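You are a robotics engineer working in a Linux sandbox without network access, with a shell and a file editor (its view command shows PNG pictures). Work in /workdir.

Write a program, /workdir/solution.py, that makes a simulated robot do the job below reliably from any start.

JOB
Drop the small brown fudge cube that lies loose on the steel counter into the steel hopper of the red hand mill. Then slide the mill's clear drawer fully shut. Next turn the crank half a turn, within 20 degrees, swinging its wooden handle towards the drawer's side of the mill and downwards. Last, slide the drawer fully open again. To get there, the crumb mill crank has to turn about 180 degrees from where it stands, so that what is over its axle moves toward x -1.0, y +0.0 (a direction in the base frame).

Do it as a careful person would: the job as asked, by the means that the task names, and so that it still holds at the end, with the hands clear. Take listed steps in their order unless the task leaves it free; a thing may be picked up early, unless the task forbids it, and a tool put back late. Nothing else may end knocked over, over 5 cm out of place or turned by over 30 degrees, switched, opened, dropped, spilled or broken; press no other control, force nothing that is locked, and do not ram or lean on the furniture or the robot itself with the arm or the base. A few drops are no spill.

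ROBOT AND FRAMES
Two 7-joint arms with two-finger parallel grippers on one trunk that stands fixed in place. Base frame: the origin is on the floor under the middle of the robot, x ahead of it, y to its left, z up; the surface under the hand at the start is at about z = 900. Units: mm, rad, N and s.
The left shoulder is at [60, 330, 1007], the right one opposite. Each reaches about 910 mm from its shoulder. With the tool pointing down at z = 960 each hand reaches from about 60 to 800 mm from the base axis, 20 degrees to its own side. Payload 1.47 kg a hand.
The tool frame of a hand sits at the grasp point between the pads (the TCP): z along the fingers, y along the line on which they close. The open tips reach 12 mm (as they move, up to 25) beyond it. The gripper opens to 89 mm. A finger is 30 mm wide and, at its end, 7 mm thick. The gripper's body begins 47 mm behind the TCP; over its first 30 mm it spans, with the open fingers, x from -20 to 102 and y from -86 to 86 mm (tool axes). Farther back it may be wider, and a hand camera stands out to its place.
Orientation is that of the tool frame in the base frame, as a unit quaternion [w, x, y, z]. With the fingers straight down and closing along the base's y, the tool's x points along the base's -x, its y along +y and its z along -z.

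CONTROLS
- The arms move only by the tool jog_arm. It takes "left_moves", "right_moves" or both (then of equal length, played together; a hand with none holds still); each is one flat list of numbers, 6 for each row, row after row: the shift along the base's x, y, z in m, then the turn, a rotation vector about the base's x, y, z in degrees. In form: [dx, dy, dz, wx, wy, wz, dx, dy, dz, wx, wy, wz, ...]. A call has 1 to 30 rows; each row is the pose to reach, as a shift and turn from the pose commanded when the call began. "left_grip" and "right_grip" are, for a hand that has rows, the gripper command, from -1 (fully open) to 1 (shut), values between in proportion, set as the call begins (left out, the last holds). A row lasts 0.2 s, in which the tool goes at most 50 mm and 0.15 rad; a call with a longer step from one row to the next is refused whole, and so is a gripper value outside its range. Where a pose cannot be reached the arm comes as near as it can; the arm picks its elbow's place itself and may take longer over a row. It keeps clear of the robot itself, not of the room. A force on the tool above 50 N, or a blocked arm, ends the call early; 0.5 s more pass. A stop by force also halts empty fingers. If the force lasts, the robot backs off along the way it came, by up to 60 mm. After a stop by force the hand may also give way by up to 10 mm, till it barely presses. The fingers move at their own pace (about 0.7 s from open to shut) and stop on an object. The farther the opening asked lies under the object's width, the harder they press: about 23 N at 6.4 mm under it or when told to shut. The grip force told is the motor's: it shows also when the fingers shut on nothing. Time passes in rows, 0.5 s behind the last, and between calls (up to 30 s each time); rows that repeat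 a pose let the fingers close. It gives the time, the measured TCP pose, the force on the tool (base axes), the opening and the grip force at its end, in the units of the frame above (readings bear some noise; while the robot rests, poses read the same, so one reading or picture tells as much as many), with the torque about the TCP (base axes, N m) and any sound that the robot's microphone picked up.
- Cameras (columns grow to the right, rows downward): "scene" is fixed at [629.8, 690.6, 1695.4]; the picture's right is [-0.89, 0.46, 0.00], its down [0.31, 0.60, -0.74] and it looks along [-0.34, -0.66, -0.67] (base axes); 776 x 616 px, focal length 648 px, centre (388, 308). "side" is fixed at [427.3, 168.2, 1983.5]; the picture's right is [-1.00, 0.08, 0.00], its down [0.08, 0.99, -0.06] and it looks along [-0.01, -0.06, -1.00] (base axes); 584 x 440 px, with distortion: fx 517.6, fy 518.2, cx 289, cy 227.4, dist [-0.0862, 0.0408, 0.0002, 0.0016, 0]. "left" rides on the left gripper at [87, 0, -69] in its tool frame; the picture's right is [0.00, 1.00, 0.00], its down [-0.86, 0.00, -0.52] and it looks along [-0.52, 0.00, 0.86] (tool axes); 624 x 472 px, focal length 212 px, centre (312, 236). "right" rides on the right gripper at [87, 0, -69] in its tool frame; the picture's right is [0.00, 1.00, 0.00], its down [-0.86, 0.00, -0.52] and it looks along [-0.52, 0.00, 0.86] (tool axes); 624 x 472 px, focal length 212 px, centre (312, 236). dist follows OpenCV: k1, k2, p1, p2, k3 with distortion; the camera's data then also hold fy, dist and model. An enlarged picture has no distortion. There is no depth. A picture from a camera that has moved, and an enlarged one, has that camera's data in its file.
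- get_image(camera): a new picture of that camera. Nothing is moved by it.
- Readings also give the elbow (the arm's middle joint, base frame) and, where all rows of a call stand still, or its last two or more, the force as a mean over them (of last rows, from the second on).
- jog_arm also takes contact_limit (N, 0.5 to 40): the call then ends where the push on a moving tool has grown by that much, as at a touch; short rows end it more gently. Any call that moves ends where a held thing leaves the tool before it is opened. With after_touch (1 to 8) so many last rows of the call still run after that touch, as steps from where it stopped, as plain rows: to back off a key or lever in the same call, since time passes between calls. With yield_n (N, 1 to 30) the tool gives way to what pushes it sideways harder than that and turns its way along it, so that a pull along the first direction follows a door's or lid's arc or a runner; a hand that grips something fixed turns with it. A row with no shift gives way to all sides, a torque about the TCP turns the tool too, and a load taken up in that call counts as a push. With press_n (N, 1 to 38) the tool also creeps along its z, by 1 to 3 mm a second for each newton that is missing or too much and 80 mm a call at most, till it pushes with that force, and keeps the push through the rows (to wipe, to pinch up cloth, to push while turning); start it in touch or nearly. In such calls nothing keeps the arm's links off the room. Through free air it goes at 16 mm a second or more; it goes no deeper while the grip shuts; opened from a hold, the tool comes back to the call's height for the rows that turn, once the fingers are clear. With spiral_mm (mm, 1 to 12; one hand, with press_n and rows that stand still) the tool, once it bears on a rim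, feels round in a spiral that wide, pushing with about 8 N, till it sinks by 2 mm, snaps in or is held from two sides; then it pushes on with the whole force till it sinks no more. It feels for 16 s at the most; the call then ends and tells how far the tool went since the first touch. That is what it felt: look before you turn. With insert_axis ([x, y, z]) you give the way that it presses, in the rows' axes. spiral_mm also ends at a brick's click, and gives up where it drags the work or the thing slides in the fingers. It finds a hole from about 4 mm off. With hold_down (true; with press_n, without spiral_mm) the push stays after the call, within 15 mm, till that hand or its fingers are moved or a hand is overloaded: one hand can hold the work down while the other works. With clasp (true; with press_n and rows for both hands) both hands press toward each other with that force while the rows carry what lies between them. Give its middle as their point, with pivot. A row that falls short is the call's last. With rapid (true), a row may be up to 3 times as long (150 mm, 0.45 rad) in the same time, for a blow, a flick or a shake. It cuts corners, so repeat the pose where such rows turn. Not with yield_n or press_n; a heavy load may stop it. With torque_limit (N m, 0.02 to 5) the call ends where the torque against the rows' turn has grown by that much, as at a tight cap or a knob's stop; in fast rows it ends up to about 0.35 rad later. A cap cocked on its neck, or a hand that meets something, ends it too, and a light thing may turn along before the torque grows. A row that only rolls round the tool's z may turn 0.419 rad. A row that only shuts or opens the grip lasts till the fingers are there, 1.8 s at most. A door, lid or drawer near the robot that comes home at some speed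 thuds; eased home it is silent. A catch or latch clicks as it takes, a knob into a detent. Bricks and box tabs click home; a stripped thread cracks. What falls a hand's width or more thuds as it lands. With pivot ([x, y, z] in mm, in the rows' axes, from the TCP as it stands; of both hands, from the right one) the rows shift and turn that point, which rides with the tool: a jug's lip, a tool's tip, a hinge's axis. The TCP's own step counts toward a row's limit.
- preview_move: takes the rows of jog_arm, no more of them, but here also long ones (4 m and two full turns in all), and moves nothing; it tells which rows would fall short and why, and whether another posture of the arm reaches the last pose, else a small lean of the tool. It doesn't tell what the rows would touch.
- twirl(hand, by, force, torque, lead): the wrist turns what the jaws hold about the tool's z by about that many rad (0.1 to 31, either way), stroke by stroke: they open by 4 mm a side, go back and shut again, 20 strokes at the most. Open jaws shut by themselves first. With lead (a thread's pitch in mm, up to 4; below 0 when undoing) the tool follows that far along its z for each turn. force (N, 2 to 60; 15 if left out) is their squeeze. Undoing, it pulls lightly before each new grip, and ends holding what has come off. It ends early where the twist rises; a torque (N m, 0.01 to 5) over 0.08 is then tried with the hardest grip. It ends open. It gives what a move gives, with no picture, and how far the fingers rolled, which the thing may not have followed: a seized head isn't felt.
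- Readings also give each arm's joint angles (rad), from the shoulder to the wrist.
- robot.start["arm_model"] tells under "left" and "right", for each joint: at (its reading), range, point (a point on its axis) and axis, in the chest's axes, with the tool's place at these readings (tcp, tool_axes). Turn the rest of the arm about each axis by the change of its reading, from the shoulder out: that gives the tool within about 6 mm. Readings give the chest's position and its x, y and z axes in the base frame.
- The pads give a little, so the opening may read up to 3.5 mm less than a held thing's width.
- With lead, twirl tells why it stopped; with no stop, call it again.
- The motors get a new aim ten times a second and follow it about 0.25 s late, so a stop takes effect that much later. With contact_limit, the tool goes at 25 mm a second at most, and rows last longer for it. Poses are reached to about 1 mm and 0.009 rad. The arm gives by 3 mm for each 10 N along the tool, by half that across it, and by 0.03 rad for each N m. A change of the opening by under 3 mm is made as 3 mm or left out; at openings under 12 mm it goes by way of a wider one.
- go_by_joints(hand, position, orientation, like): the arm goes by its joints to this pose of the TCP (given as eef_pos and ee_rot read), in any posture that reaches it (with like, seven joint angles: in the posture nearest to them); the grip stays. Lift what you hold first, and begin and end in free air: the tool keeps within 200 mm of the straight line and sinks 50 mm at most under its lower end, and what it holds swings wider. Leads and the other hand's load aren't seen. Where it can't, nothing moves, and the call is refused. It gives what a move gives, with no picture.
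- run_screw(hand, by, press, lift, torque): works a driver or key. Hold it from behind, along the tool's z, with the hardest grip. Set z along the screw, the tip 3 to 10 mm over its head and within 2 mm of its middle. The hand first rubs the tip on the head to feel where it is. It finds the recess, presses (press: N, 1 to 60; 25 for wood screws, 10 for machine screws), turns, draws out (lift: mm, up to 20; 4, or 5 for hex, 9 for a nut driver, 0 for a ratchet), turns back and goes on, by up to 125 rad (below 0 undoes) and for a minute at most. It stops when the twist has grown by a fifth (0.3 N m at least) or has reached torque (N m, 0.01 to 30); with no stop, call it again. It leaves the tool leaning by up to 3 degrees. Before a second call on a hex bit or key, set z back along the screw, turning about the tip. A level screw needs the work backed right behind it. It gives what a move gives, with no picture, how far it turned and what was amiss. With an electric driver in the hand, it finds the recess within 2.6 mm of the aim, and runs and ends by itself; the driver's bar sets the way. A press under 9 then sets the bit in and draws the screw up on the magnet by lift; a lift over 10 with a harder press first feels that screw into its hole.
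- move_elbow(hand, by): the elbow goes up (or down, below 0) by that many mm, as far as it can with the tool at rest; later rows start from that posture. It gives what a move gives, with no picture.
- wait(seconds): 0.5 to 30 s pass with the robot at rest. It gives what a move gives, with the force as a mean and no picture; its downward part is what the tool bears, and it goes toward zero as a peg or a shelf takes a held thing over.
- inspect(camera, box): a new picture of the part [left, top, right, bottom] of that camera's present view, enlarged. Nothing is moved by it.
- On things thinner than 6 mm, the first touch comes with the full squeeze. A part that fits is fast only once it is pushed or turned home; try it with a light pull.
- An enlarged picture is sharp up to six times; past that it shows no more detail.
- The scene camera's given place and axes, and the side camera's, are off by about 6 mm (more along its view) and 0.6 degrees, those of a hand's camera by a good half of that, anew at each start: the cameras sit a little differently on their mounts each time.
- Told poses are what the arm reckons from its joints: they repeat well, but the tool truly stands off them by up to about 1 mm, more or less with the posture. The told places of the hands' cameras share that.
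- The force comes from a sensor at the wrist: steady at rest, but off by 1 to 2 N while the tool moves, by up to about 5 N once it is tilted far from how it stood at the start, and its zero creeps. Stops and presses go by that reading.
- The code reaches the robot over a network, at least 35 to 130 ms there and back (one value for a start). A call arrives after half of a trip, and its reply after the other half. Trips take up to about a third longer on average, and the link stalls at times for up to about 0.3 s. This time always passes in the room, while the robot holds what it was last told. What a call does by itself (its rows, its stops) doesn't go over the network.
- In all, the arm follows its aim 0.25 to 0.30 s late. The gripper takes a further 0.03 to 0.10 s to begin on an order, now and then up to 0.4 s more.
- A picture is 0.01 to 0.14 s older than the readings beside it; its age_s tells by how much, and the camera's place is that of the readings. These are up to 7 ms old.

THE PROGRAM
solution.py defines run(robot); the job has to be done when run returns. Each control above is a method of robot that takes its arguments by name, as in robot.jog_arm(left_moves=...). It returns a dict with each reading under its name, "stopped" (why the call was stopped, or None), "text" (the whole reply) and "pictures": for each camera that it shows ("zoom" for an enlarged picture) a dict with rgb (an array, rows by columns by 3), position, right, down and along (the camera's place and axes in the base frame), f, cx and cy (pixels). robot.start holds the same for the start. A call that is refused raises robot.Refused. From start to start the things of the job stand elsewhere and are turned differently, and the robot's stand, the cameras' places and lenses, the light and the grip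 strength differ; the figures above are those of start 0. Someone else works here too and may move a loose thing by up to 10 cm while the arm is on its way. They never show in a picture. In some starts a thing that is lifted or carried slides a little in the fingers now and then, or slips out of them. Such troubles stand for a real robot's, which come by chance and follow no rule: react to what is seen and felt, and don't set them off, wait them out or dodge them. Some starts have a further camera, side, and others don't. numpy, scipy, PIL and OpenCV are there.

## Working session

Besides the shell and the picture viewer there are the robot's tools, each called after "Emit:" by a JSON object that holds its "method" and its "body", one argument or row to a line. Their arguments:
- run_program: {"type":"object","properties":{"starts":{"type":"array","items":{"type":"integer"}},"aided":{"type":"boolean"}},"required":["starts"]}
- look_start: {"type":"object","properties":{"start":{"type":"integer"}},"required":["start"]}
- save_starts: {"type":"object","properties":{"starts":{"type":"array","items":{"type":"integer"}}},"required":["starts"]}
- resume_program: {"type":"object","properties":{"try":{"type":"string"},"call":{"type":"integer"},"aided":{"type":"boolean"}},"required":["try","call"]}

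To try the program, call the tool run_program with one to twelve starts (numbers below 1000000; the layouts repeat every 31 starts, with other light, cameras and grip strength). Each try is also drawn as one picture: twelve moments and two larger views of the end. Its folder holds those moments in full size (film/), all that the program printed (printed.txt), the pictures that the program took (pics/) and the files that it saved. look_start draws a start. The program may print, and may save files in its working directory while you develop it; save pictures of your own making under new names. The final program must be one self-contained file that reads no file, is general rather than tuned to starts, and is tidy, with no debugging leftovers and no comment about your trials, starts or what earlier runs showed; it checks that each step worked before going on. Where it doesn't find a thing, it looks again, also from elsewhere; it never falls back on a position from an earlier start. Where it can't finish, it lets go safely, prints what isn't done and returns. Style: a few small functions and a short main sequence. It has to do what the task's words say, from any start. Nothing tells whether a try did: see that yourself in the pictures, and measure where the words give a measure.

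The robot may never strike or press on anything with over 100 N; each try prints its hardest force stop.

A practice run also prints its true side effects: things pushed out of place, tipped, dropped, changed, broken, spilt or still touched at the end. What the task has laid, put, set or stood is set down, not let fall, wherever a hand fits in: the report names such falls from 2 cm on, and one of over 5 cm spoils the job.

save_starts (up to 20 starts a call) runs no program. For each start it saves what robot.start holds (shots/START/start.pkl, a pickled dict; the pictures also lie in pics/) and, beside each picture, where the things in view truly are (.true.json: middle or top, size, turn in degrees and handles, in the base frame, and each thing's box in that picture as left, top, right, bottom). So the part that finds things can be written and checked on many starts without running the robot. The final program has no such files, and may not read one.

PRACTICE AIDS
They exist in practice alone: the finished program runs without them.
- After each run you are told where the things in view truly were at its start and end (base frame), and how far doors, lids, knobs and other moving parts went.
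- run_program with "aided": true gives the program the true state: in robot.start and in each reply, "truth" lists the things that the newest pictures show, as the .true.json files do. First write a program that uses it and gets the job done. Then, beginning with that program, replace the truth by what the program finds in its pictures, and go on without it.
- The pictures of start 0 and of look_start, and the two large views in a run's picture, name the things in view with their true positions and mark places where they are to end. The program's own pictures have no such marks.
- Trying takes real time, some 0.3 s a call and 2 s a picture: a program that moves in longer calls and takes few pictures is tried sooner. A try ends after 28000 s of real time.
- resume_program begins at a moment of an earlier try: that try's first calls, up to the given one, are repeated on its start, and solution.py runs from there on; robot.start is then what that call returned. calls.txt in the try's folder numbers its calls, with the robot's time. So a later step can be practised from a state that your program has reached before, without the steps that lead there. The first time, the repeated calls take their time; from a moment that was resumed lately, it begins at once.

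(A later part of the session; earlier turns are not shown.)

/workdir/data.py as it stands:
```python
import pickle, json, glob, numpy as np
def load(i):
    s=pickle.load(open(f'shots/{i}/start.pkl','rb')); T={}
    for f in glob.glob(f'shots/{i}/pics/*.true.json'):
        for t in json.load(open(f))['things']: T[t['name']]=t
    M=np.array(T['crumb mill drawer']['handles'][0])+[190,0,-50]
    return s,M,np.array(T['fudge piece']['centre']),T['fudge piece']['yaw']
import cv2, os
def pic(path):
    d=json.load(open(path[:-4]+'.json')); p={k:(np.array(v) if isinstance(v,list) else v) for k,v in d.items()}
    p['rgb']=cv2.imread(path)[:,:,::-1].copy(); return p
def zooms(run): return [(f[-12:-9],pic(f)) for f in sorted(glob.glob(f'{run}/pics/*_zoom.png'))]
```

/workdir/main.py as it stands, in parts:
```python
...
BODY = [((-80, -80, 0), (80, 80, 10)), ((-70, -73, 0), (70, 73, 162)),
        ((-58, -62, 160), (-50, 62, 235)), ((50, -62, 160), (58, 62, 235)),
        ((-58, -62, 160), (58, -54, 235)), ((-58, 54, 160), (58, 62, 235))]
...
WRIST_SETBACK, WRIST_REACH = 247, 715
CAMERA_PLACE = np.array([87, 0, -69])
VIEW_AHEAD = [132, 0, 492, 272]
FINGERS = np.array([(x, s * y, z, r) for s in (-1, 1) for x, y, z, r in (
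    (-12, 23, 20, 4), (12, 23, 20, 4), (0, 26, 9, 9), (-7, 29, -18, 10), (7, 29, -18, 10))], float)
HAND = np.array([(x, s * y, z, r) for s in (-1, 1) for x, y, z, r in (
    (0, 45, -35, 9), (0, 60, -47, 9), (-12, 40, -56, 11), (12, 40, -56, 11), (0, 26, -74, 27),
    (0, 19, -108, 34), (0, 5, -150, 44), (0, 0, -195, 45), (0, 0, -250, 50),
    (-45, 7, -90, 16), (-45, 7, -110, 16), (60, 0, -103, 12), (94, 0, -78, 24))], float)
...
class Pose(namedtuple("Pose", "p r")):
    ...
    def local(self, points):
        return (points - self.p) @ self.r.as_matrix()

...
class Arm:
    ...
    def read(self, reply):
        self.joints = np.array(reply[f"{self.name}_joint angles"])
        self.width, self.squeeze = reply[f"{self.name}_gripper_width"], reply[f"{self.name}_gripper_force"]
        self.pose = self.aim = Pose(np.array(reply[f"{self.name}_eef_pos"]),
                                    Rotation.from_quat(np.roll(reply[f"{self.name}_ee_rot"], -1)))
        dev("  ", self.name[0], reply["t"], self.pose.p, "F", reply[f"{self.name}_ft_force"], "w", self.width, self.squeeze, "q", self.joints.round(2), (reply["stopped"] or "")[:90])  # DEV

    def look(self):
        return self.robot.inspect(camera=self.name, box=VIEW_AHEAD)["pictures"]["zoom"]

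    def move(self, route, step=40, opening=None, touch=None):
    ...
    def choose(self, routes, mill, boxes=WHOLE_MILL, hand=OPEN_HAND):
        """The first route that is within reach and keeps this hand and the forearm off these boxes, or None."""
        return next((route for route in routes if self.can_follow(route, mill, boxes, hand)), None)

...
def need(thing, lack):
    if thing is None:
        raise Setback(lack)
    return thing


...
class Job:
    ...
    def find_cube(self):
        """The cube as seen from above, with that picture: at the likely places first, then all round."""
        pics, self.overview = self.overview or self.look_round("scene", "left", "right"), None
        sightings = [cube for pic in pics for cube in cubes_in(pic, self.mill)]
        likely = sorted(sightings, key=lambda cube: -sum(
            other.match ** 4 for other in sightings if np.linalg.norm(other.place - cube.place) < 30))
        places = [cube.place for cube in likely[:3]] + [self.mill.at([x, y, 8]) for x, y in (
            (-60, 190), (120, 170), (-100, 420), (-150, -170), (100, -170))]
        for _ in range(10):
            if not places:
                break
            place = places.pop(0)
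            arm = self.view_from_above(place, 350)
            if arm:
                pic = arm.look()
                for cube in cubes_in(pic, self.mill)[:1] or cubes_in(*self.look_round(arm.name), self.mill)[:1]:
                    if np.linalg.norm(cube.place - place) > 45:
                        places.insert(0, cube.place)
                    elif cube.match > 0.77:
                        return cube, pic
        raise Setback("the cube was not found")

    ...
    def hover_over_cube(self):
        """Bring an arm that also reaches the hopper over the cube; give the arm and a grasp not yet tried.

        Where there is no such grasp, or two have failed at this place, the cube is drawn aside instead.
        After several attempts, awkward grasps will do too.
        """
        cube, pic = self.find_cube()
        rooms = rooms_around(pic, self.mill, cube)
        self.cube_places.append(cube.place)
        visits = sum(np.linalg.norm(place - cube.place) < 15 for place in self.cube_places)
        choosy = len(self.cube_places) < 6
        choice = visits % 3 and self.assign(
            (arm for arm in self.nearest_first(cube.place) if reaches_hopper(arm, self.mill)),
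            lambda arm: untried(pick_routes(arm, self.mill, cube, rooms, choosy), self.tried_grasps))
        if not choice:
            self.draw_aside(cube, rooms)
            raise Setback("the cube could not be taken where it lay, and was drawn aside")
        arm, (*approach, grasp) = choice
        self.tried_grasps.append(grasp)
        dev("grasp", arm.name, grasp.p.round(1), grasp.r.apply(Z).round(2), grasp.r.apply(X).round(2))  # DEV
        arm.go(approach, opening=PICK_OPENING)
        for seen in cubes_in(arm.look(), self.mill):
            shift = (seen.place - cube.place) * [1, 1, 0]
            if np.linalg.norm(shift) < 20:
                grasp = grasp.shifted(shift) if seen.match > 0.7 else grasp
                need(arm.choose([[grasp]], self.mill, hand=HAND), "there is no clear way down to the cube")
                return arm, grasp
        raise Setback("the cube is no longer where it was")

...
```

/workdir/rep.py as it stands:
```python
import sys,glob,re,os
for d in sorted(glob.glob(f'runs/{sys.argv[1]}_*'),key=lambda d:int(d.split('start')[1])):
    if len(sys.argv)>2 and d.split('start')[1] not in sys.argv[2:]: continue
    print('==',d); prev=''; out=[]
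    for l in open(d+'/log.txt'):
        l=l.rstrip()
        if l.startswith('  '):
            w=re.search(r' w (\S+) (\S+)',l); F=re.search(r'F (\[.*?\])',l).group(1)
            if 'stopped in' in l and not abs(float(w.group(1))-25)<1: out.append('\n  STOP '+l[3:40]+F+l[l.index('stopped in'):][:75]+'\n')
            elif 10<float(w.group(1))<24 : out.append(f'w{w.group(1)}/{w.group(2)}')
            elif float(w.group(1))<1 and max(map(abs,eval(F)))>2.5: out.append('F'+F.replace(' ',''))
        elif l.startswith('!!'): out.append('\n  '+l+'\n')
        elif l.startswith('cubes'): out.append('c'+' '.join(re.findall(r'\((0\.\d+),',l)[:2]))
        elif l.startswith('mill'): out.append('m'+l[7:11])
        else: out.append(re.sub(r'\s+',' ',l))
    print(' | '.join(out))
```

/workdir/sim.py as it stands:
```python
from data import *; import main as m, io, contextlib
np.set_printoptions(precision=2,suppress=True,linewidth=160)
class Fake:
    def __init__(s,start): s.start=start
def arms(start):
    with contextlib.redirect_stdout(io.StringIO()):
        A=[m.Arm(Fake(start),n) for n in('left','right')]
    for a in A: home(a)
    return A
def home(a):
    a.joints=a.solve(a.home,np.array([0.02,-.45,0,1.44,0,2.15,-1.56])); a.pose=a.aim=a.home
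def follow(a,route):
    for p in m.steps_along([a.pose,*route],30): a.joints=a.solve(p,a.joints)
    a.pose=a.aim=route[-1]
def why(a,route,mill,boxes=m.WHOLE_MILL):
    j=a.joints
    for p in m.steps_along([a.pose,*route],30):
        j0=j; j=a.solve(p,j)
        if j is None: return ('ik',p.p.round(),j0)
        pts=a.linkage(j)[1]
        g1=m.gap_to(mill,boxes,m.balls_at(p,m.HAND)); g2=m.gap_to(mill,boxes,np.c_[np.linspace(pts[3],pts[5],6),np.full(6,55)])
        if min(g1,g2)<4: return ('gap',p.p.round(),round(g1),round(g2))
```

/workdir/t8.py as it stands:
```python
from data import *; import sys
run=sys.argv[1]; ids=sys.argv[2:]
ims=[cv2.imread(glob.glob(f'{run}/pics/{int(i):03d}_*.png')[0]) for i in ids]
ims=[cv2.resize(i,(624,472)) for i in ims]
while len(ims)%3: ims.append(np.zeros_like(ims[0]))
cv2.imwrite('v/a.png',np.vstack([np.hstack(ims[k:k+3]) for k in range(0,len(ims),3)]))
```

```bash
cd /workdir && python rep.py 042 580 518 549 | cut -c1-420 | head -40; echo; python rep.py 042 999 | cut -c1-420 | head -16
```

```text
== runs/042_start518
m0.31 | c0.89 0.39 | c0.32 0.31 | c0.35 0.34 | c0.94 0.41 | drag left [699.2 160.6 949.2] [-0. -0.64 -0.77] [ 0.97 -0.2 0.17] [ 0. 45. 0.] | 
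  STOP l 35.6 [699.4 160.4 939.7] F [0.0, -0[0.0, -0.2, 0.8]stopped in row 16 (left hand): the force on the tool changed by as much as 
 | F[-0.3,-1.2,2.8] | 
  !! feed_hopper: the cube could not be taken where it lay, and was drawn aside
 | m0.36 | c0.92 0.25 | c0.63 0.34 | c | c0.94 0.48 | drag left [698.5 192.6 950.2] [-0. -0.34 -0.94] [ 0.97 -0.24 0.09] [ 0. 45. 0.] | 
  STOP l 73.9 [698.7 192.9 941.2] F [0.1, -0[0.1, -0.1, 1.0]stopped in row 16 (left hand): the force on the tool changed by as much as 
 | F[-0.2,-1.2,3.1] | 
  !! feed_hopper: the cube could not be taken where it lay, and was drawn aside
 | m0.36 | c0.92 0.25 | c0.78 0.37 | c0.43 | c0.94 0.51 | grasp left [681.1 234.8 932.9] [ 0.03 -0.24 -0.97] [ 0.63 0.76 -0.17] | c0.92 0.35 | carry [ 579.8 123. 1119.4] [ 0.24 -0.1 -0.97] [0.77 0.63 0.13] | w22.4/7.2 | 
  STOP l 119.1 [ 570.7  242.2 1188.1] F [-0.[-0.1, -0.6, 0.1]stopped in row 16 (left hand): the held thing left the tool; the commanded 
 | 
  !! feed_hopper: the left arm was stopped on its way
 | w19.2/0.0 | m0.35 | w19.2/0.0 | hopper 9 | c0.88 0.44 | c0.48 0.3 | c0.26 | w19.2/0.1 | c0.94 | grasp left [550.7 291.1 926.5] [-0. -0. -1.] [ 0.14 0.99 -0. ] | c0.86 | 
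  !! feed_hopper: there is no clear way down to the cube
 | m0.35 | hopper 6 | c0.87 0.47 | c0.49 0.26 | c | c0.94 | grasp left [550.6 289.3 928.7] [-0.17 0.02 -0.98] [ 0.98 -0.14 -0.17] | c0.64 | carry [ 579.8 123.2 1119.4] [ 0.24 -0.1 -0.97] [ 0.9 -0.36 0.26] | w23.2/0.1 | w20.0/0.1 | w17.2/0.1 | w15.6/4.9 | w15.6/5.3 | w15.6/5.4 | w23.2/0.1 | w23.2/0.1 | w23.2/0.1 | hopper 612 | w23.2/0.1 | m0.37 | touch -3.4 | touch -3.5 | drawer miss -3.5 | m0.36 | crank 0.81 0 | F[-3
== runs/042_start549
m0.32 | c0.85 0.74 | c0.52 0.41 | c0.77 0.46 | c0.94 0.46 | drag left [688.6 161.3 944.8] [-0. -0.77 -0.64] [ 1. -0. 0.] [ 0. 45. 0.] | 
  !! feed_hopper: the cube could not be taken where it lay, and was drawn aside
 | m0.35 | c0.81 0.65 | c0.83 0.52 | c0.71 0.22 | c0.93 0.54 | grasp left [689.4 246.3 934.3] [ 0.14 -0.35 -0.93] [ 0.74 -0.58 0.34] | c0.95 0.5 | carry [ 578.1 123.4 1110. ] [-0. 0. -1.] [ 0.62 -0.79 -0. ] | w22.8/5.2 | 
  STOP l 70.7 [ 657.2  276.8 1051.1] F [-0.1[-0.1, 0.1, -0.5]stopped in row 7 (left hand): the held thing left the tool; the commanded p
 | 
  !! feed_hopper: the left arm was stopped on its way
 | w20.4/0.1 | w20.4/0.1 | m0.34 | w20.4/0.1 | hopper 7 | c0.58 0.35 | c0.47 0.36 | c0.26 | w20.4/0.1 | c0.94 0.48 | grasp left [668.9 256.2 930.2] [ 0.27 -0.21 -0.94] [ 0.74 -0.58 0.34] | c0.92 0.39 | carry [ 578.7 123.2 1110. ] [-0. 0. -1.] [ 0.62 -0.79 -0. ] | w23.2/0.1 | w21.6/3.1 | w21.6/3.3 | w21.6/3.5 | hopper 949 | m0.35 | touch 1.8 | touch 1.7 | drawer miss 1.7 | m0.35 | crank 0.8 0 | F[-2.9,0.3,0.6] | crank
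== runs/042_start580
m0.31 | c0.9 0.41 | c0.46 0.46 | c0.55 0.53 | c0.94 0.43 | drag left [701.7 160. 949.2] [-0. -0.64 -0.77] [ 0.97 -0.2 0.17] [ 0. 45. 0.] | 
  STOP l 29.2 [701.5 159.7 939.9] F [0.0, 0.[0.0, 0.0, 1.2]stopped in row 16 (left hand): the force on the tool changed by as much as 
 | F[-0.2,-1.1,3.9] | 
  !! feed_hopper: the cube could not be taken where it lay, and was drawn aside
 | m0.34 | c0.9 0.53 | c0.67 0.47 | c | c0.94 0.34 | drag left [701.5 192.4 950.2] [-0. -0.34 -0.94] [ 0.97 -0.24 0.09] [ 0. 45. 0.] | 
  STOP l 64.7 [702.9 192.9 941. ] F [-0.2, 0[-0.2, 0.4, 1.5]stopped in row 16 (left hand): the force on the tool changed by as much as 
 | F[0.0,-0.8,4.1] | 
  !! feed_hopper: the cube could not be taken where it lay, and was drawn aside
 | m0.33 | c0.92 0.51 | c0.81 0.48 | c0.56 | c0.94 0.46 | grasp left [683.8 235.3 932.9] [ 0.03 -0.24 -0.97] [ 0.63 0.76 -0.17] | c0.93 0.32 | carry [ 579.8 121.4 1119.4] [ 0.24 -0.1 -0.97] [0.77 0.62 0.13] | w23.9/0.1 | w22.9/5.1 | 
  STOP l 108.4 [ 652.9  263.4 1056.8] F [0.0[0.0, 0.0, 0.2]stopped in row 7 (left hand): the held thing left the tool; the commanded p
 | 
  !! feed_hopper: the left arm was stopped on its way
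 | w20.1/0.1 | w20.1/0.0 | m0.34 | w20.1/0.1 | hopper 3 | c0.86 0.52 | c0.53 0.35 | c0.28 | w20.1/0.1 | c0.92 0.5 | grasp left [647.2 247.8 928.7] [-0.11 -0.14 -0.98] [ 0.61 0.78 -0.17] | c0.89 | carry [ 580.2 121.5 1119.4] [ 0.24 -0.1 -0.97] [0.77 0.62 0.13] | w23.2/0.2 | w20.1/0.1 | w17.1/0.0 | w15.2/5.7 | 
  STOP l 151.7 [ 569.   275.1 1187.7] F [0.1[0.1, 0.5, 0.5]stopped in row 13 (left hand): the held thing left the tool; the commanded 
 | 

== runs/042_start999
m0.31 | c0.92 0.34 | c | c0.62 0.61 | c0.93 0.67 | grasp right [735.2 -95.7 937.4] [ 0.34 -0.32 -0.88] [0.94 0.12 0.32] | c0.94 | carry [ 724.3 -230.1 1118.6] [ 0.37 0.06 -0.93] [0.92 0.14 0.37] | w20.8/0.1 | w18.0/0.0 | w14.8/0.1 | w12.0/0.0 | 
  !! feed_hopper: the fingers missed the cube
 | w12.0/0.1 | w12.0/0.1 | w12.0/0.0 | m0.34 | w12.0/0.0 | hopper 2 | c0.91 0.53 | c | c0.78 0.75 | w12.0/0.1 | c0.91 0.67 | drag right [823. -64. 947.6] [ 0.66 -0.38 -0.64] [0.63 0.75 0.2 ] [ 22. -39. 0.] | 
  STOP r 66.0 [823.5 -63.6 939.5] F [-0.6, 0[-0.6, 0.0, 1.0]stopped in row 14 (right hand): the force on the tool changed by as much as
 | F[-2.1,0.3,3.5] | 
  !! feed_hopper: the cube could not be taken where it lay, and was drawn aside
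 | m0.34 | hopper 3 | c0.93 0.51 | c | c0.79 0.73 | c0.91 0.67 | drag right [ 832.5 -112.3 949.8] [ 0.66 -0.38 -0.64] [ 0.15 0.91 -0.38] [ 0. 45. 0.] | 
  STOP r 100.3 [814.2 -57.5 968.1] F [-0.7, [-0.7, 0.1, 0.2]stopped in row 14 (right hand): the force on the tool changed by as much as
 | 
  !! feed_hopper: the right arm was stopped on its way
 | m0.33 | hopper 5 | c0.93 0.52 | c | c0.75 0.74 | c0.91 0.67 | 
  !! feed_hopper: the cube is out of reach
 | m0.34 | hopper 3 | c0.93 0.53 | c | c0.78 0.74 | c0.92 0.66 | drag right [ 833.1 -113.4 949.8] [ 0.66 -0.38 -0.64] [ 0.15 0.91 -0.38] [ 0. 45. 0.] | 
  STOP r 159.0 [816.9 -58.3 968. ] F [-0.6, [-0.6, -0.2, 1.0]stopped in row 15 (right hand): the force on the tool changed by as much as
 | 
```

```bash
cd /workdir && ls runs/042_start999/pics | grep zoom.png | head -12 | tr '\n' ' '; python - <<'E'
import glob,re,collections
C=collections.defaultdict(list)
for d in sorted(glob.glob('/workdir/runs/*_start*')):
    try: t=open(d+'/log.txt').read()
    except: continue
    s=int(d.split('start')[1]); 
    if int(d.split('/')[-1][:3])<15: continue
    C[s%31].append((s,t.count('the held thing left'),t.count('\ncarry')))
for k in sorted(C): print(k,[(s,a,b) for s,a,b in C[k] if a], len(C[k]))
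E
```

```text
005_zoom.png 007_zoom.png 010_zoom.png 025_zoom.png 028_zoom.png 033_zoom.png 046_zoom.png 049_zoom.png 054_zoom.png 064_zoom.png 067_zoom.png 072_zoom.png 0 [(0, 2, 0), (0, 1, 0), (0, 2, 0)] 6
1 [(63, 2, 1), (1, 1, 0), (999999, 2, 6), (999999, 1, 3)] 6
2 [] 2
3 [(65, 1, 1)] 3
4 [] 3
5 [(67, 1, 1)] 2
6 [(6, 2, 0)] 4
7 [(131, 1, 2), (12345, 1, 2)] 10
8 [] 1
9 [(71, 1, 1)] 2
10 [] 1
11 [] 2
12 [] 2
13 [(75, 1, 1)] 6
14 [] 4
15 [] 2
16 [] 3
17 [(79, 2, 1)] 3
18 [] 1
19 [] 2
20 [(82, 1, 1), (23456, 1, 2)] 4
21 [] 5
22 [(22, 1, 1), (177, 1, 1), (518, 1, 2), (549, 1, 2), (580, 2, 2), (611, 1, 1)] 23
24 [] 1
30 [(61, 1, 1)] 5
```

```bash
cd /workdir && python t8.py runs/042_start999 7 33 54 && cp v/a.png v/b.png; sed -n '/w 15.2/,/!!/p' runs/042_start580/log.txt | cut -c1-200 | head; ls runs/042_start580/pics | grep -v json | tr '\n' ' ' | cut -c1-700
```

```text
   l 148.6 [644.3 246.8 928.1] F [0.2, 0.4, 0.6] w 15.2 5.7 q [ 0.11  0.52 -0.04  1.44  0.18  1.29  0.93] 
   l 151.7 [ 569.   275.1 1187.7] F [0.1, 0.5, 0.5] w 12.7 0.1 q [ 0.1  -0.03 -0.03  1.52  0.08  1.41  0.74] stopped in row 13 (left hand): the held thing left the tool; the commanded pose is now the
!! feed_hopper: the left arm was stopped on its way
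000_left.png 000_right.png 000_scene.png 000_side.png 005_zoom.png 010_zoom.png 023_zoom.png 024_scene.png 025_left.png 026_right.png 031_zoom.png 044_zoom.png 045_scene.png 046_left.png 047_right.png 052_zoom.png 056_zoom.png 069_zoom.png 074_zoom.png 075_scene.png 076_left.png 077_right.png 079_zoom.png 082_zoom.png 095_zoom.png 100_zoom.png 101_scene.png 102_left.png 103_right.png 105_zoom.png 107_zoom.png 108_left.png 111_zoom.png 114_zoom.png 115_left.png 119_zoom.png 120_right.png 122_zoom.png 123_right.png 126_zoom.png 131_zoom.png 132_scene.png 133_left.png 134_right.png 136_zoom.png 138_zoom.png 139_left.png 141_zoom.png 144_zoom.png 147_zoom.png 148_left.png 151_zoom.png 152_right.
```

View /workdir/v/b.png

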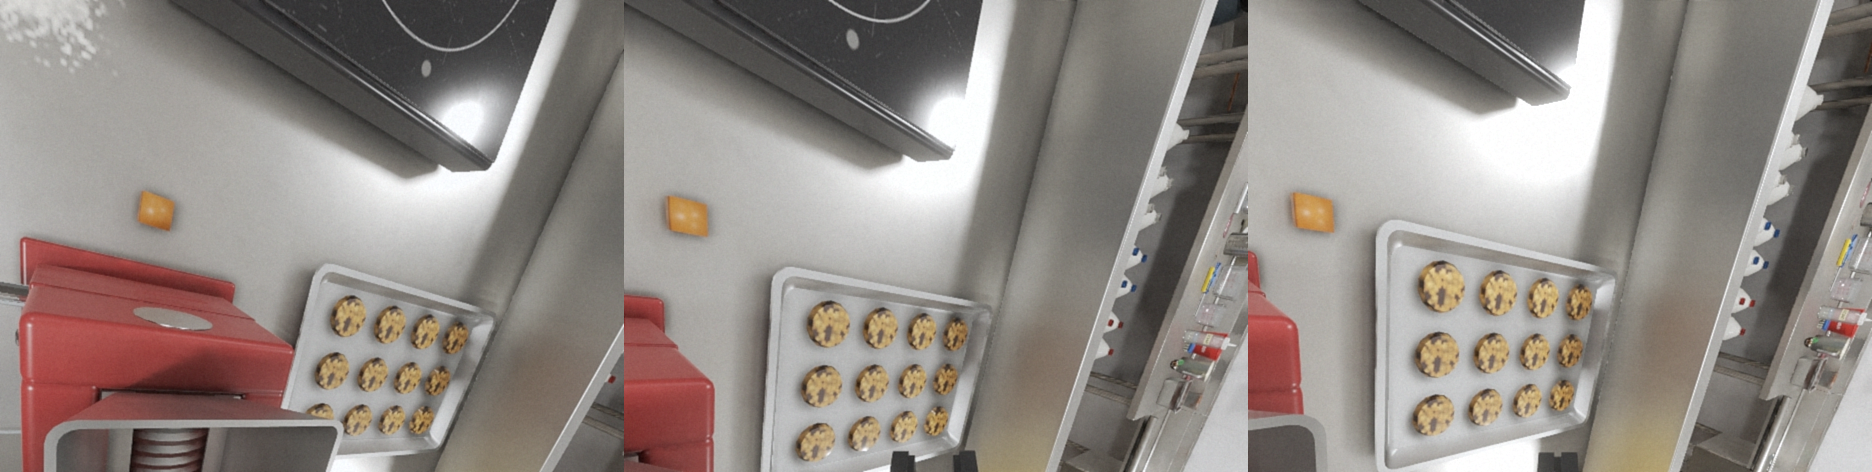

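```bash
cd /workdir && python t32.py 042_start999:33 042_start999:54 | cut -c1-700 | awk '/^ok/{n++; if(n>12) next} /^042/{n=0} {print}'
```

```text
042_start999:33 [ 98.42 145.88   8.  ]
[[23.0, 39.0], [39.0, 22.0], [23.0, -39.0], [45.0, 0.0], [0.0, 45.0]]
ok left [ 0.66 -0.38 -0.64] [ 0.15  0.91 -0.38] [22. 39.  0.]
ok left [ 0.77 -0.   -0.64] [0.17 0.97 0.2 ] [22. 39.  0.]
ok left [ 0.77 -0.   -0.64] [0.17 0.97 0.2 ] [22. 39.  0.]
ok left [ 0.66 -0.38 -0.64] [0.5  0.87 0.  ] [39. 22.  0.]
ok left [ 0.38 -0.66 -0.64] [ 0.75  0.63 -0.2 ] [ 0. 45.  0.]
ok left [ 0.38 -0.66 -0.64] [-0.75 -0.63  0.2 ] [ 0. 45.  0.]
ok left [ 0.77 -0.   -0.64] [0.17 0.97 0.2 ] [ 0. 45.  0.]
ok left [ 0.38 -0.66 -0.64] [ 0.59  0.71 -0.38] [ 0. 45.  0.]
ok left [ 0.38 -0.66 -0.64] [ 0.75  0.63 -0.2 ] [ 0. 45.  0.]
ok left [ 0.38 -0.66 -0.64] [-0.75 -0.63  0.2 ] [ 0. 45.  0.]
ok left [ 0.38 -0.66 -0.64] [-0.59 -0.71  0.38] [ 0. 45.  0.]
ok left [ 0.77 -0.   -0.64] [0.32 0.87 0.38] [ 0. 45.  0.]
left Counter({((39.0, 22.0), 'reach'): 3967, ((22.0, 39.0), 'reach'): 3909, ((0.0, 45.0), 'reach'): 3811, ((45.0, 0.0), 'reach'): 3776, ((22.0, -39.0), 'reach'): 2143, ((0.0, 45.0), 'ik'): 110, ((22.0, 39.0), 'ik'): 90, ((0.0, 45.0), 'forebody'): 49, ((39.0, 22.0), 'ik'): 43, ((22.0, 39.0), 'forebody'): 25, ((0.0, 45.0), 'ok'): 10, ((22.0, 39.0), 'ok'): 3, ((22.0, -39.0), 'forebody'): 2, ((45.0, 0.0), 'ik'): 2, ((39.0, 22.0), 'ok'): 1, ((22.0, -39.0), 'ik'): 1})
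[[23.0, 39.0], [39.0, 22.0], [23.0, -39.0], [45.0, 0.0], [0.0, 45.0]]
right Counter({((22.0, 39.0), 'reach'): 3935, ((39.0, 22.0), 'reach'): 3933, ((0.0, 45.0), 'reach'): 3883, ((45.0, 0.0), 'reach'): 3744, ((22.0, -39.0), 'reach'): 2127, ((22.0, 39.0), 'forebody'): 88, ((0.0, 45.0), 'forebody'): 84, ((39.0, 22.0), 'forebody'): 75, ((45.0, 0.0), 'forebody'): 34, ((22.0, -39.0), 'ok'): 17, ((0.0, 45.0), 'ik'): 5, ((22.0, 39.0), 'ik'): 4, ((0.0, 45.0), 'ok'): 4, ((0.0, 45.0), 'counter'): 4, ((39.0, 22.0), 'ik'): 3, ((22.0, -39.0), 'counter'): 1, ((22.0, -39.0), 'forebody'): 1})
042_start999:54 [116.71 118.11   8.  ]
[[23.0, 39.0], [-0.0, -45.0], [0.0, 45.0], [39.0, 22.0], [23.0, -39.0]]
left Counter({((39.0, 22.0), 'reach'): 3279, ((22.0, 39.0), 'reach'): 3248, ((0.0, 45.0), 'reach'): 3155, ((22.0, -39.0), 'reach'): 1745, ((0.0, -45.0), 'reach'): 1169, ((0.0, 45.0), 'ik'): 68, ((22.0, 39.0), 'ik'): 34})
[[23.0, 39.0], [-0.0, -45.0], [0.0, 45.0], [39.0, 22.0], [23.0, -39.0]]
ok right [ 0.66 -0.38 -0.64] [ 0.15  0.91 -0.38] [ 0. 45.  0.]
ok right [ 0.66 -0.38 -0.64] [ 0.34  0.92 -0.2 ] [ 0. 45.  0.]
ok right [ 0.66 -0.38 -0.64] [ 0.34  0.92 -0.2 ] [ 0. 45.  0.]
right Counter({((22.0, 39.0), 'reach'): 3282, ((39.0, 22.0), 'reach'): 3279, ((0.0, 45.0), 'reach'): 3220, ((22.0, -39.0), 'reach'): 1743, ((0.0, -45.0), 'reach'): 1169, ((0.0, 45.0), 'ok'): 3, ((22.0, -39.0), 'forebody'): 2})
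```

```bash
cd /workdir && python - <<'E'
s=open('main.py').read()
def rep(a,b,n=1):
    global s
    assert s.count(a)==n,(a,s.count(a))
    s=s.replace(a,b)
rep('''CAMERA_PLACE = np.array([87, 0, -69])
VIEW_AHEAD = [132, 0, 492, 272]
''','''CAMERA_PLACE, CAMERA_AXIS, CAMERA_FOCAL = np.array([87, 0, -69]), np.array([-0.52, 0, 0.86]), 212
VIEW_AHEAD = (132, 0, 492, 272)
''')
rep('''    def look(self):
        return self.robot.inspect(camera=self.name, box=VIEW_AHEAD)["pictures"]["zoom"]
''','''    def look(self, place=None):
        """An enlarged picture of what lies ahead of the fingers, shifted sideways towards this place."""
        left, top, right, bottom = VIEW_AHEAD
        ray = CAMERA_AXIS if place is None else self.pose.local(place) - CAMERA_PLACE
        shift = int(np.clip(CAMERA_FOCAL * ray[1] / (ray @ CAMERA_AXIS), -left, left))
        box = [left + shift, top, right + shift, bottom]
        return self.robot.inspect(camera=self.name, box=box)["pictures"]["zoom"]
''')
rep('''                pic = arm.look()
''','''                pic = arm.look(place)
''')
rep('''                need(arm.choose([[grasp]], self.mill, hand=HAND), "there is no clear way down to the cube")
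''','''                need(arm.choose([[grasp]], self.mill, boxes=BODY, hand=HAND), "there is no way down to the cube")
''')
open('main.py','w').write(s)
E
cp main.py solution.py; awk 'length>118 && !/# DEV/' main.py; python -c "import main"; python -c "
print([(s,s%31) for s in (999,1030,1061,1092,1123,1154,1185,1216)])"
```

```text
[(999, 7), (1030, 7), (1061, 7), (1092, 7), (1123, 7), (1154, 7), (1185, 7), (1216, 7)]
```

Emit:
{"method": "run_program", "body": {
  "starts": [999,1030,1061,1092,1123,1154]
}}

```text
start 999: the program ran to its end; ended at 170 s after 82 calls; force stops 0; side effects: none; picture: runs/043_start999/film.png
truly, at the start (base frame, mm): fudge piece middle [735.0, -100.0, 908.0], turned 87.0 degrees; crumb mill hopper top [730.0, -230.0, 1065.0], turned -90.0 degrees; crumb mill drawer middle [626.0, -230.0, 939.0], slid to 90.0 (shut 0.0, open 90.0); crumb mill crank middle [730.0, -244.0, 1036.0], turned to 0.0 degrees (shut 0.0, open 360.0)
truly, at the end (base frame, mm): fudge piece middle [707.0, -234.0, 1069.0], turned 0.0 degrees; crumb mill hopper top [730.0, -230.0, 1065.0], turned -90.0 degrees; crumb mill drawer middle [626.0, -230.0, 939.0], slid to 90.0 (shut 0.0, open 90.0); crumb mill crank middle [730.0, -244.0, 1024.0], turned to 184.3 degrees (shut 0.0, open 360.0)
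truly, parts that move: crumb mill drawer slides from 0 (shut) to 90 (open) mm: 90 at the start, -0 to 90 on the way, 90 at the end; crumb mill crank turns from 0 (shut) to 360 (open) degrees: 0 at the start, 0 to 184.3 on the way, 184.3 at the end; induction plate heat dial turns from 210 (shut) to 0 (open) degrees: 210 at the start, 210 to 210 on the way, 210 at the end
feed_hopper: the right arm was stopped on its way
Done.

start 1030: the program ran to its end; ended at 134 s after 57 calls; force stops 0; side effects: none; picture: runs/043_start1030/film.png
truly, at the start (base frame, mm): fudge piece middle [735.0, -100.0, 908.0], turned 87.0 degrees; crumb mill hopper top [730.0, -230.0, 1065.0], turned -90.0 degrees; crumb mill drawer middle [626.0, -230.0, 939.0], slid to 90.0 (shut 0.0, open 90.0); crumb mill crank middle [730.0, -244.0, 1036.0], turned to 0.0 degrees (shut 0.0, open 360.0); saucepan lid middle [716.0, 592.0, 1015.0], turned -80.0 degrees
truly, at the end (base frame, mm): fudge piece middle [716.0, -228.0, 1070.0], turned 90.0 degrees; crumb mill hopper top [730.0, -230.0, 1065.0], turned -90.0 degrees; crumb mill drawer middle [626.0, -230.0, 939.0], slid to 90.0 (shut 0.0, open 90.0); crumb mill crank middle [730.0, -244.0, 1024.0], turned to 180.6 degrees (shut 0.0, open 360.0)
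truly, parts that move: crumb mill drawer slides from 0 (shut) to 90 (open) mm: 90 at the start, -0 to 90 on the way, 90 at the end; crumb mill crank turns from 0 (shut) to 360 (open) degrees: 0 at the start, 0 to 180.6 on the way, 180.6 at the end; induction plate heat dial turns from 210 (shut) to 0 (open) degrees: 210 at the start, 210 to 210 on the way, 210 at the end; citrus press lever turns from 80 (shut) to 0 (open) degrees: 80 at the start, 80 to 80 on the way, 80 at the end; whisk drawer slides from 0 (shut) to 595 (open) mm: 0 at the start, 0 to 0 on the way, 0 at the end
Done.

start 1061: the program ran to its end; ended at 213 s after 96 calls; force stops 0; side effects: none; picture: runs/043_start1061/film.png
truly, at the start (base frame, mm): fudge piece middle [735.0, -100.0, 908.0], turned 87.0 degrees; crumb mill hopper top [730.0, -230.0, 1065.0], turned -90.0 degrees; crumb mill drawer middle [626.0, -230.0, 939.0], slid to 90.0 (shut 0.0, open 90.0); crumb mill crank middle [730.0, -244.0, 1036.0], turned to 0.0 degrees (shut 0.0, open 360.0)
truly, at the end (base frame, mm): fudge piece middle [707.0, -238.0, 1069.0], turned 90.0 degrees; crumb mill hopper top [730.0, -230.0, 1065.0], turned -90.0 degrees; crumb mill drawer middle [626.0, -230.0, 939.0], slid to 90.0 (shut 0.0, open 90.0); crumb mill crank middle [730.0, -244.0, 1024.0], turned to 185.2 degrees (shut 0.0, open 360.0)
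truly, parts that move: crumb mill drawer slides from 0 (shut) to 90 (open) mm: 90 at the start, -0 to 90 on the way, 90 at the end; crumb mill crank turns from 0 (shut) to 360 (open) degrees: 0 at the start, 0 to 185.2 on the way, 185.2 at the end; induction plate heat dial turns from 210 (shut) to 0 (open) degrees: 210 at the start, 210 to 210 on the way, 210 at the end; citrus press lever turns from 80 (shut) to 0 (open) degrees: 80 at the start, 80 to 80 on the way, 80 at the end; whisk drawer slides from 0 (shut) to 595 (open) mm: 0 at the start, 0 to 0 on the way, 0 at the end
feed_hopper: the fingers missed the cube
feed_hopper: the cube could not be taken where it lay, and was drawn aside
Done.

start 1092: the program ran to its end; ended at 133 s after 57 calls; force stops 0; side effects: none; picture: runs/043_start1092/film.png
truly, at the start (base frame, mm): fudge piece middle [735.0, -100.0, 908.0], turned 87.0 degrees; crumb mill hopper top [730.0, -230.0, 1065.0], turned -90.0 degrees; crumb mill drawer middle [626.0, -230.0, 939.0], slid to 90.0 (shut 0.0, open 90.0); crumb mill crank middle [730.0, -244.0, 1036.0], turned to 0.0 degrees (shut 0.0, open 360.0)
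truly, at the end (base frame, mm): fudge piece middle [707.0, -225.0, 1069.0], turned 90.0 degrees; crumb mill hopper top [730.0, -230.0, 1065.0], turned -90.0 degrees; crumb mill drawer middle [627.0, -230.0, 939.0], slid to 89.4 (shut 0.0, open 90.0); crumb mill crank middle [730.0, -244.0, 1024.0], turned to 179.9 degrees (shut 0.0, open 360.0)
truly, parts that move: crumb mill drawer slides from 0 (shut) to 90 (open) mm: 90 at the start, -0 to 90 on the way, 89.4 at the end; crumb mill crank turns from 0 (shut) to 360 (open) degrees: 0 at the start, 0 to 179.9 on the way, 179.9 at the end; induction plate heat dial turns from 210 (shut) to 0 (open) degrees: 210 at the start, 210 to 210 on the way, 210 at the end; whisk drawer slides from 0 (shut) to 595 (open) mm: 0 at the start, 0 to 0 on the way, 0 at the end
Done.

start 1123: the program ran to its end; ended at 131 s after 57 calls; force stops 0; side effects: none; picture: runs/043_start1123/film.png
truly, at the start (base frame, mm): fudge piece middle [735.0, -100.0, 908.0], turned 87.0 degrees; crumb mill hopper top [730.0, -230.0, 1065.0], turned -90.0 degrees; crumb mill drawer middle [626.0, -230.0, 939.0], slid to 90.0 (shut 0.0, open 90.0); crumb mill crank middle [730.0, -244.0, 1036.0], turned to 0.0 degrees (shut 0.0, open 360.0); saucepan lid middle [716.0, 592.0, 1015.0], turned -80.0 degrees
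truly, at the end (base frame, mm): fudge piece middle [711.0, -231.0, 1070.0], turned 48.0 degrees; crumb mill hopper top [730.0, -230.0, 1065.0], turned -90.0 degrees; crumb mill drawer middle [626.0, -230.0, 939.0], slid to 90.0 (shut 0.0, open 90.0); crumb mill crank middle [730.0, -244.0, 1024.0], turned to 178.0 degrees (shut 0.0, open 360.0)
truly, parts that move: crumb mill drawer slides from 0 (shut) to 90 (open) mm: 90 at the start, -0 to 90 on the way, 90 at the end; crumb mill crank turns from 0 (shut) to 360 (open) degrees: 0 at the start, 0 to 178 on the way, 178 at the end; induction plate heat dial turns from 210 (shut) to 0 (open) degrees: 210 at the start, 210 to 210 on the way, 210 at the end; whisk drawer slides from 0 (shut) to 595 (open) mm: 0 at the start, 0 to 0 on the way, 0 at the end
Done.

start 1154: the program ran to its end; ended at 222 s after 108 calls; force stops 0; side effects: none; picture: runs/043_start1154/film.png
truly, at the start (base frame, mm): fudge piece middle [735.0, -100.0, 908.0], turned 87.0 degrees; crumb mill hopper top [730.0, -230.0, 1065.0], turned -90.0 degrees; crumb mill drawer middle [626.0, -230.0, 939.0], slid to 90.0 (shut 0.0, open 90.0); crumb mill crank middle [730.0, -244.0, 1036.0], turned to 0.0 degrees (shut 0.0, open 360.0)
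truly, at the end (base frame, mm): fudge piece middle [705.0, -225.0, 1071.0], turned -97.0 degrees; crumb mill hopper top [730.0, -230.0, 1065.0], turned -90.0 degrees; crumb mill drawer middle [626.0, -230.0, 939.0], slid to 90.0 (shut 0.0, open 90.0); crumb mill crank middle [730.0, -244.0, 1024.0], turned to 178.2 degrees (shut 0.0, open 360.0)
truly, parts that move: crumb mill drawer slides from 0 (shut) to 90 (open) mm: 90 at the start, -0 to 90 on the way, 90 at the end; crumb mill crank turns from 0 (shut) to 360 (open) degrees: 0 at the start, 0 to 178.2 on the way, 178.2 at the end; induction plate heat dial turns from 210 (shut) to 0 (open) degrees: 210 at the start, 210 to 210 on the way, 210 at the end; citrus press lever turns from 80 (shut) to 0 (open) degrees: 80 at the start, 80 to 80 on the way, 80 at the end; whisk drawer slides from 0 (shut) to 595 (open) mm: 0 at the start, 0 to 0 on the way, 0 at the end
feed_hopper: the right arm was stopped on its way
feed_hopper: the cube could not be taken where it lay, and was drawn aside
Done.
```

```bash
cd /workdir && cp main.py main_v24.py; python rep.py 043 999 1061 1154 | cut -c1-520; python rep.py 042 1005 1012 1008 996| cut -c1-480
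```

```text
== runs/043_start999
m0.31 | c0.92 0.34 | c | c0.62 0.61 | c0.94 0.67 | grasp right [735.2 -95.7 937.4] [ 0.33 -0.33 -0.88] [0.94 0.08 0.32] | c0.95 | carry [ 724.2 -231. 1118.6] [ 0.37 0.06 -0.93] [0.92 0.14 0.37] | 
  STOP r 33.7 [ 705.   -66.8 1015.2] F [-0.2[-0.2, 0.1, -0.1]stopped in row 5 (right hand): the held thing left the tool; the commanded 
 | 
  !! feed_hopper: the right arm was stopped on its way
 | w22.1/0.1 | w22.1/0.0 | w22.1/0.0 | m0.34 | w22.1/0.0 | hopper 3 | c0.91 0.51 | c | c0.81 0.74 | w22.1/0.1 | c0.93 0.67 | grasp right [720.2 -89.4 936.7] [ 0.79 -0.11 -0.6 ] [0.6 0.35 0.72] | c0.91 0.6 | carry [ 723.9 -230.1 1118.6] [ 0.37 0.06 -0.93] [0.92 0.14 0.37] | hopper 605 | m0.34 | touch -0.2 | touch 0.3 | drawer miss 0.3 | m0.33 | crank 0.82 2 | F[3.6,-0.3,1.7] | F[-1.7,-0.6,3.7] | crank 0.87 182 | m0.34 | touch 1.7 | touch -0.0 | drawer miss -0.0
== runs/043_start1061
m0.33 | c0.9 0.45 | c0.49 0.33 | c0.71 0.5 | c0.94 0.67 | grasp right [733.7 -96.8 937.4] [ 0.34 -0.32 -0.88] [0.94 0.12 0.32] | c0.92 | carry [ 723.7 -235. 1118.6] [ 0.37 0.05 -0.93] [0.92 0.13 0.37] | w23.9/0.1 | w20.8/0.2 | w18.1/0.1 | w14.7/0.0 | w12.0/0.0 | 
  !! feed_hopper: the fingers missed the cube
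 | w12.0/0.1 | w12.0/0.1 | w12.0/0.0 | m0.34 | w12.0/0.0 | hopper 2 | c0.87 0.47 | c | c0.76 0.74 | w12.0/0.2 | c0.94 0.66 | w12.0/0.1 | drag right [819.1 -65. 951.9] [ 0.66 -0.38 -0.64] [ 0.67 -0.09 0.74] [-39. -23. 0.] | 
  STOP r 68.4 [818.  -65.2 943.1] F [0.3, -0[0.3, -0.2, 0.9]stopped in row 16 (right hand): the force on the tool changed by as much as
 | F[1.1,1.1,3.2] | 
  !! feed_hopper: the cube could not be taken where it lay, and was drawn aside
 | m0.32 | hopper 18 | c0.91 0.36 | c | c0.8 0.78 | c0.94 0.68 | grasp right [785.7 -80.9 938. ] [ 0.54 -0.22 -0.81] [0.83 0.29 0.47] | c0.92 0.64 | carry [ 723.3 -234.6 1118.6] [ 0.37 0.05 -0.93] [0.92 0.13 0.37] | w23.9/0.5 | w23.1/6.3 | w23.1/6.9 | w23.1/6.8 | hopper 602 | m0.33 | touch 0.8 | touch 0.1 | drawer miss 0.1 | m0.34 | crank 0.83 4 | F[-2.1,-0.2,2.7] | crank 0.85 182 | m0.34 | touch 1.0 | touch -0.2 | drawer miss -0.2
== runs/043_start1154
m0.25 | m0.25 | c0.91 0.38 | c | c0.63 0.37 | c0.94 0.69 | grasp right [735.6 -95.8 937.4] [ 0.33 -0.33 -0.88] [0.94 0.08 0.32] | c0.96 | carry [ 725.1 -233.8 1118.6] [ 0.37 0.05 -0.93] [0.92 0.13 0.37] | w23.8/5.7 | 
  STOP r 36.4 [ 653.2  -77.4 1119.7] F [0.1,[0.1, 0.1, -0.1]stopped in row 10 (right hand): the held thing left the tool; the commanded
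 | 
  !! feed_hopper: the right arm was stopped on its way
 | w20.3/0.0 | w20.3/0.1 | w20.3/0.0 | m0.34 | w20.3/0.1 | hopper 0 | c0.73 0.36 | c | c0.75 0.75 | w20.3/0.0 | c0.94 0.58 | w20.3/0.1 | w20.3/0.1 | c0.94 0.69 | w20.3/0.2 | drag right [721.6 -4.7 957.9] [ 0.3 0.17 -0.94] [-0.93 0.28 -0.24] [ 22. -39. 0.] | 
  STOP r 71.2 [720.9  -4.4 949.6] F [-0.1, 0[-0.1, 0.0, 0.5]stopped in row 14 (right hand): the force on the tool changed by as much as
 | F[-0.7,0.9,3.0] | 
  !! feed_hopper: the cube could not be taken where it lay, and was drawn aside
 | m0.35 | hopper 0 | c0.8 0.39 | c | c0.75 0.74 | c0.94 0.67 | grasp right [732. -37.9 934.3] [ 0.37 0.06 -0.93] [-0.89 0.32 -0.34] | c0.8 | carry [ 724.2 -234.3 1118.6] [ 0.37 0.05 -0.93] [-0.87 0.38 -0.32] | w20.7/0.2 | w17.9/0.2 | 
  STOP r 110.6 [735.2 -38.1 933.3] F [-0.3, [-0.3, 0.1, 0.4]stopped in row 3 (right hand): the held thing left the tool; the commanded 
 | w14.4/1.7 | w18.3/0.0 | w14.4/1.9 | w17.2/0.0 | w14.0/4.1 | w14.0/4.0 | w14.0/4.3 | w21.4/0.0 | w21.4/0.1 | w21.4/0.1 | hopper 491 | w21.4/0.2 | w21.4/0.2 | m0.35 | touch 0.2 | touch 0.3 | drawer miss 0.3 | m0.35 | crank 0.78 -2 | F[-1.6,0.4,3.5] | crank 0.77 178 | m0.34 | touch 1.6 | touch 0.3 | drawer miss 0.3
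== runs/042_start996
m-0.0 | m0.17 | m0.22 | c0.88 0.53 | c0.67 0.5 | c0.71 0.34 | c0.94 | grasp left [488. 457.8 930.7] [ 0.14 0.1 -0.98] [ 0.59 -0.81 -0. ] | c0.92 | carry [ 574. 114.4 1119.4] [ 0.24 -0.1 -0.97] [ 0.58 -0.78 0.22] | w23.6/0.1 | w22.8/5.3 | w22.4/4.0 | w22.4/4.2 | hopper 692 | m-0.0 | m0.22 | touch 1.7 | touch 1.6 | drawer miss 1.6 | m-0.1 | m0.28 | crank 0.81 6 | F[4.0,-0.6,0.2] | crank 0.8 186 | m-0.1 | m0.27 | touch 3.0 | touch 1.5 | drawer miss 1.5
== runs/042_start1005
m0.34 | c0.85 0.57 | c0.83 0.61 | c0.8 0.79 | c0.92 | grasp left [351.1 169.1 930.2] [ 0.05 -0.34 -0.94] [ 0.13 -0.93 0.34] | c0.93 | 
  !! feed_hopper: there is no clear way down to the cube
 | m0.34 | hopper 6 | c0.86 0.33 | c0.76 0.67 | c | c0.92 | grasp left [350.3 173.8 933.9] [ 0.05 -0.34 -0.94] [ 0.99 0.14 -0. ] | c0.82 | 
  !! feed_hopper: there is no clear way down to the cube
 | m0.34 | hopper 5 | c0.87 0.3 | c0.76 0.71 | c | c0.92 | drag left [360.4 177.4 950. ] [ 0.17 -0. -0.98] [0.49 0.87 0.09] [22. 39. 0.] | 
  STOP l 73.2 [360.6 177.5 941.3] F [-0.7, -[-0.7, -0.2, 0.1]stopped in row 15 (left hand): the force on the tool changed by as much as 
 | F[-1.5,-0.6,4.4] | 
  !! feed_hopper: the cube could not be taken where it lay, and was drawn aside
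 | m0.34 | hopper 1 | c0.86 0.4 | c0.72 0.69 | c | c0.92 | grasp left [369.3 199.6 928.7] [ 0.02 -0.17 -0.98] [ 0.14 -0.98 0.17] | c0.89 | carry [ 535.6 72. 1110. ] [-0. 0. -1.] [ 0.52 -0.85 -0. ] | w22.8/0.1 | w21.2/5.0 | w21.2/5.7 | w21.2/5.1 | hopper 539 | m0.34 | touch -4.8 | touch -4.8 | drawer miss -4.8 | m0.34 | crank 0.82 2 | F[-3.2,1.4,-1.0] | crank 0.78 180 | m0.36 | touch 0.2 | touch -1.5 | drawer miss -1.5
== runs/042_start1008
m0.29 | c0.75 0.66 | c0.45 0.45 | c0.64 0.56 | c0.93 | grasp left [617.2 243.8 930.7] [ 0.13 0.11 -0.98] [ 0.64 -0.77 -0. ] | c0.92 0.42 | carry [ 575. 24. 1119.4] [ 0.22 -0.13 -0.97] [ 0.46 -0.86 0.22] | w23.7/0.1 | w20.4/0.0 | w17.6/0.1 | w14.4/0.1 | w11.6/0.0 | 
  !! feed_hopper: the fingers missed the cube
 | w11.6/0.1 | w11.6/0.0 | m0.33 | w11.6/0.0 | hopper 13 | c0.86 0.48 | c0.69 0.67 | c0.34 | w11.6/0.0 | c0.92 0.48 | grasp left [659.4 203.6 926.5] [-0. 0. -1.] [ 0.69 -0.72 -0. ] | c0.92 | carry [ 574.7 24.3 1119.4] [ 0.22 -0.13 -0.97] [ 0.46 -0.86 0.22] | w22.4/0.1 | w21.1/4.3 | w21.1/4.6 | w21.1/4.2 | hopper 617 | m0.33 | touch 1.1 | touch 0.9 | drawer miss 0.9 | m0.33 | crank 0.86 0 | F[1.4,1.4,2.9] | crank 0.79 182 | m0.34 | touch -0.0 | touch -1.3 | drawer miss -1.3
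== runs/042_start1012
m0.33 | c0.91 0.47 | c0.69 0.69 | c0.74 0.24 | c0.93 | grasp left [455.9 176.3 933.9] [ 0.25 -0.23 -0.94] [ 0.67 0.74 -0. ] | c0.92 | 
  !! feed_hopper: there is no clear way down to the cube
 | m0.35 | hopper 1 | c0.91 0.5 | c0.51 0.47 | c | c0.92 | grasp left [461.1 174.2 930.8] [-0.25 -0.43 -0.87] [-0.43 -0.75 0.5 ] | c0.9 | carry [ 578.7 69.2 1119.4] [ 0.23 -0.12 -0.97] [-0.82 -0.56 -0.13] | w22.8/0.1 | w21.7/3.5 | w21.7/3.0 | w21.7/3.4 | hopper 556 | m0.35 | touch -3.3 | touch -3.2 | drawer miss -3.2 | m0.35 | crank 0.79 0 | crank 0.81 180 | m0.35 | touch 0.6 | touch 0.2 | drawer miss 0.2
```

```bash
cd /workdir && ls runs/042_start996/pics | grep zoom.png | tr '\n' ' '; grep -n "^mill" runs/042_start996/log.txt; python t8.py runs/042_start996 $(ls runs/042_start996/pics | grep zoom.png | head -3 | cut -c1-3)
```

```text
005_zoom.png 013_zoom.png 017_zoom.png 020_zoom.png 023_zoom.png 037_zoom.png 041_zoom.png 049_zoom.png 065_zoom.png 073_zoom.png 075_zoom.png 087_zoom.png 090_zoom.png 097_zoom.png 6:mill [[-0.06, 541.98, 138.32, 897.55, 21.95]]
10:mill [[0.17, 579.45, 111.63, 887.22, 0.18]]
13:mill [[0.22, 578.52, 112.45, 887.61, 0.3]]
37:mill [[-0.0, 584.75, 104.47, 890.29, -7.14]]
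41:mill [[0.22, 578.76, 112.89, 886.94, 0.37]]
56:mill [[-0.16, 537.26, 139.79, 903.02, 20.23]]
60:mill [[0.28, 579.24, 113.42, 886.84, 0.48]]
73:mill [[-0.13, 551.25, 134.23, 889.58, 22.08]]
77:mill [[0.27, 579.59, 113.15, 886.32, 0.28]]
```

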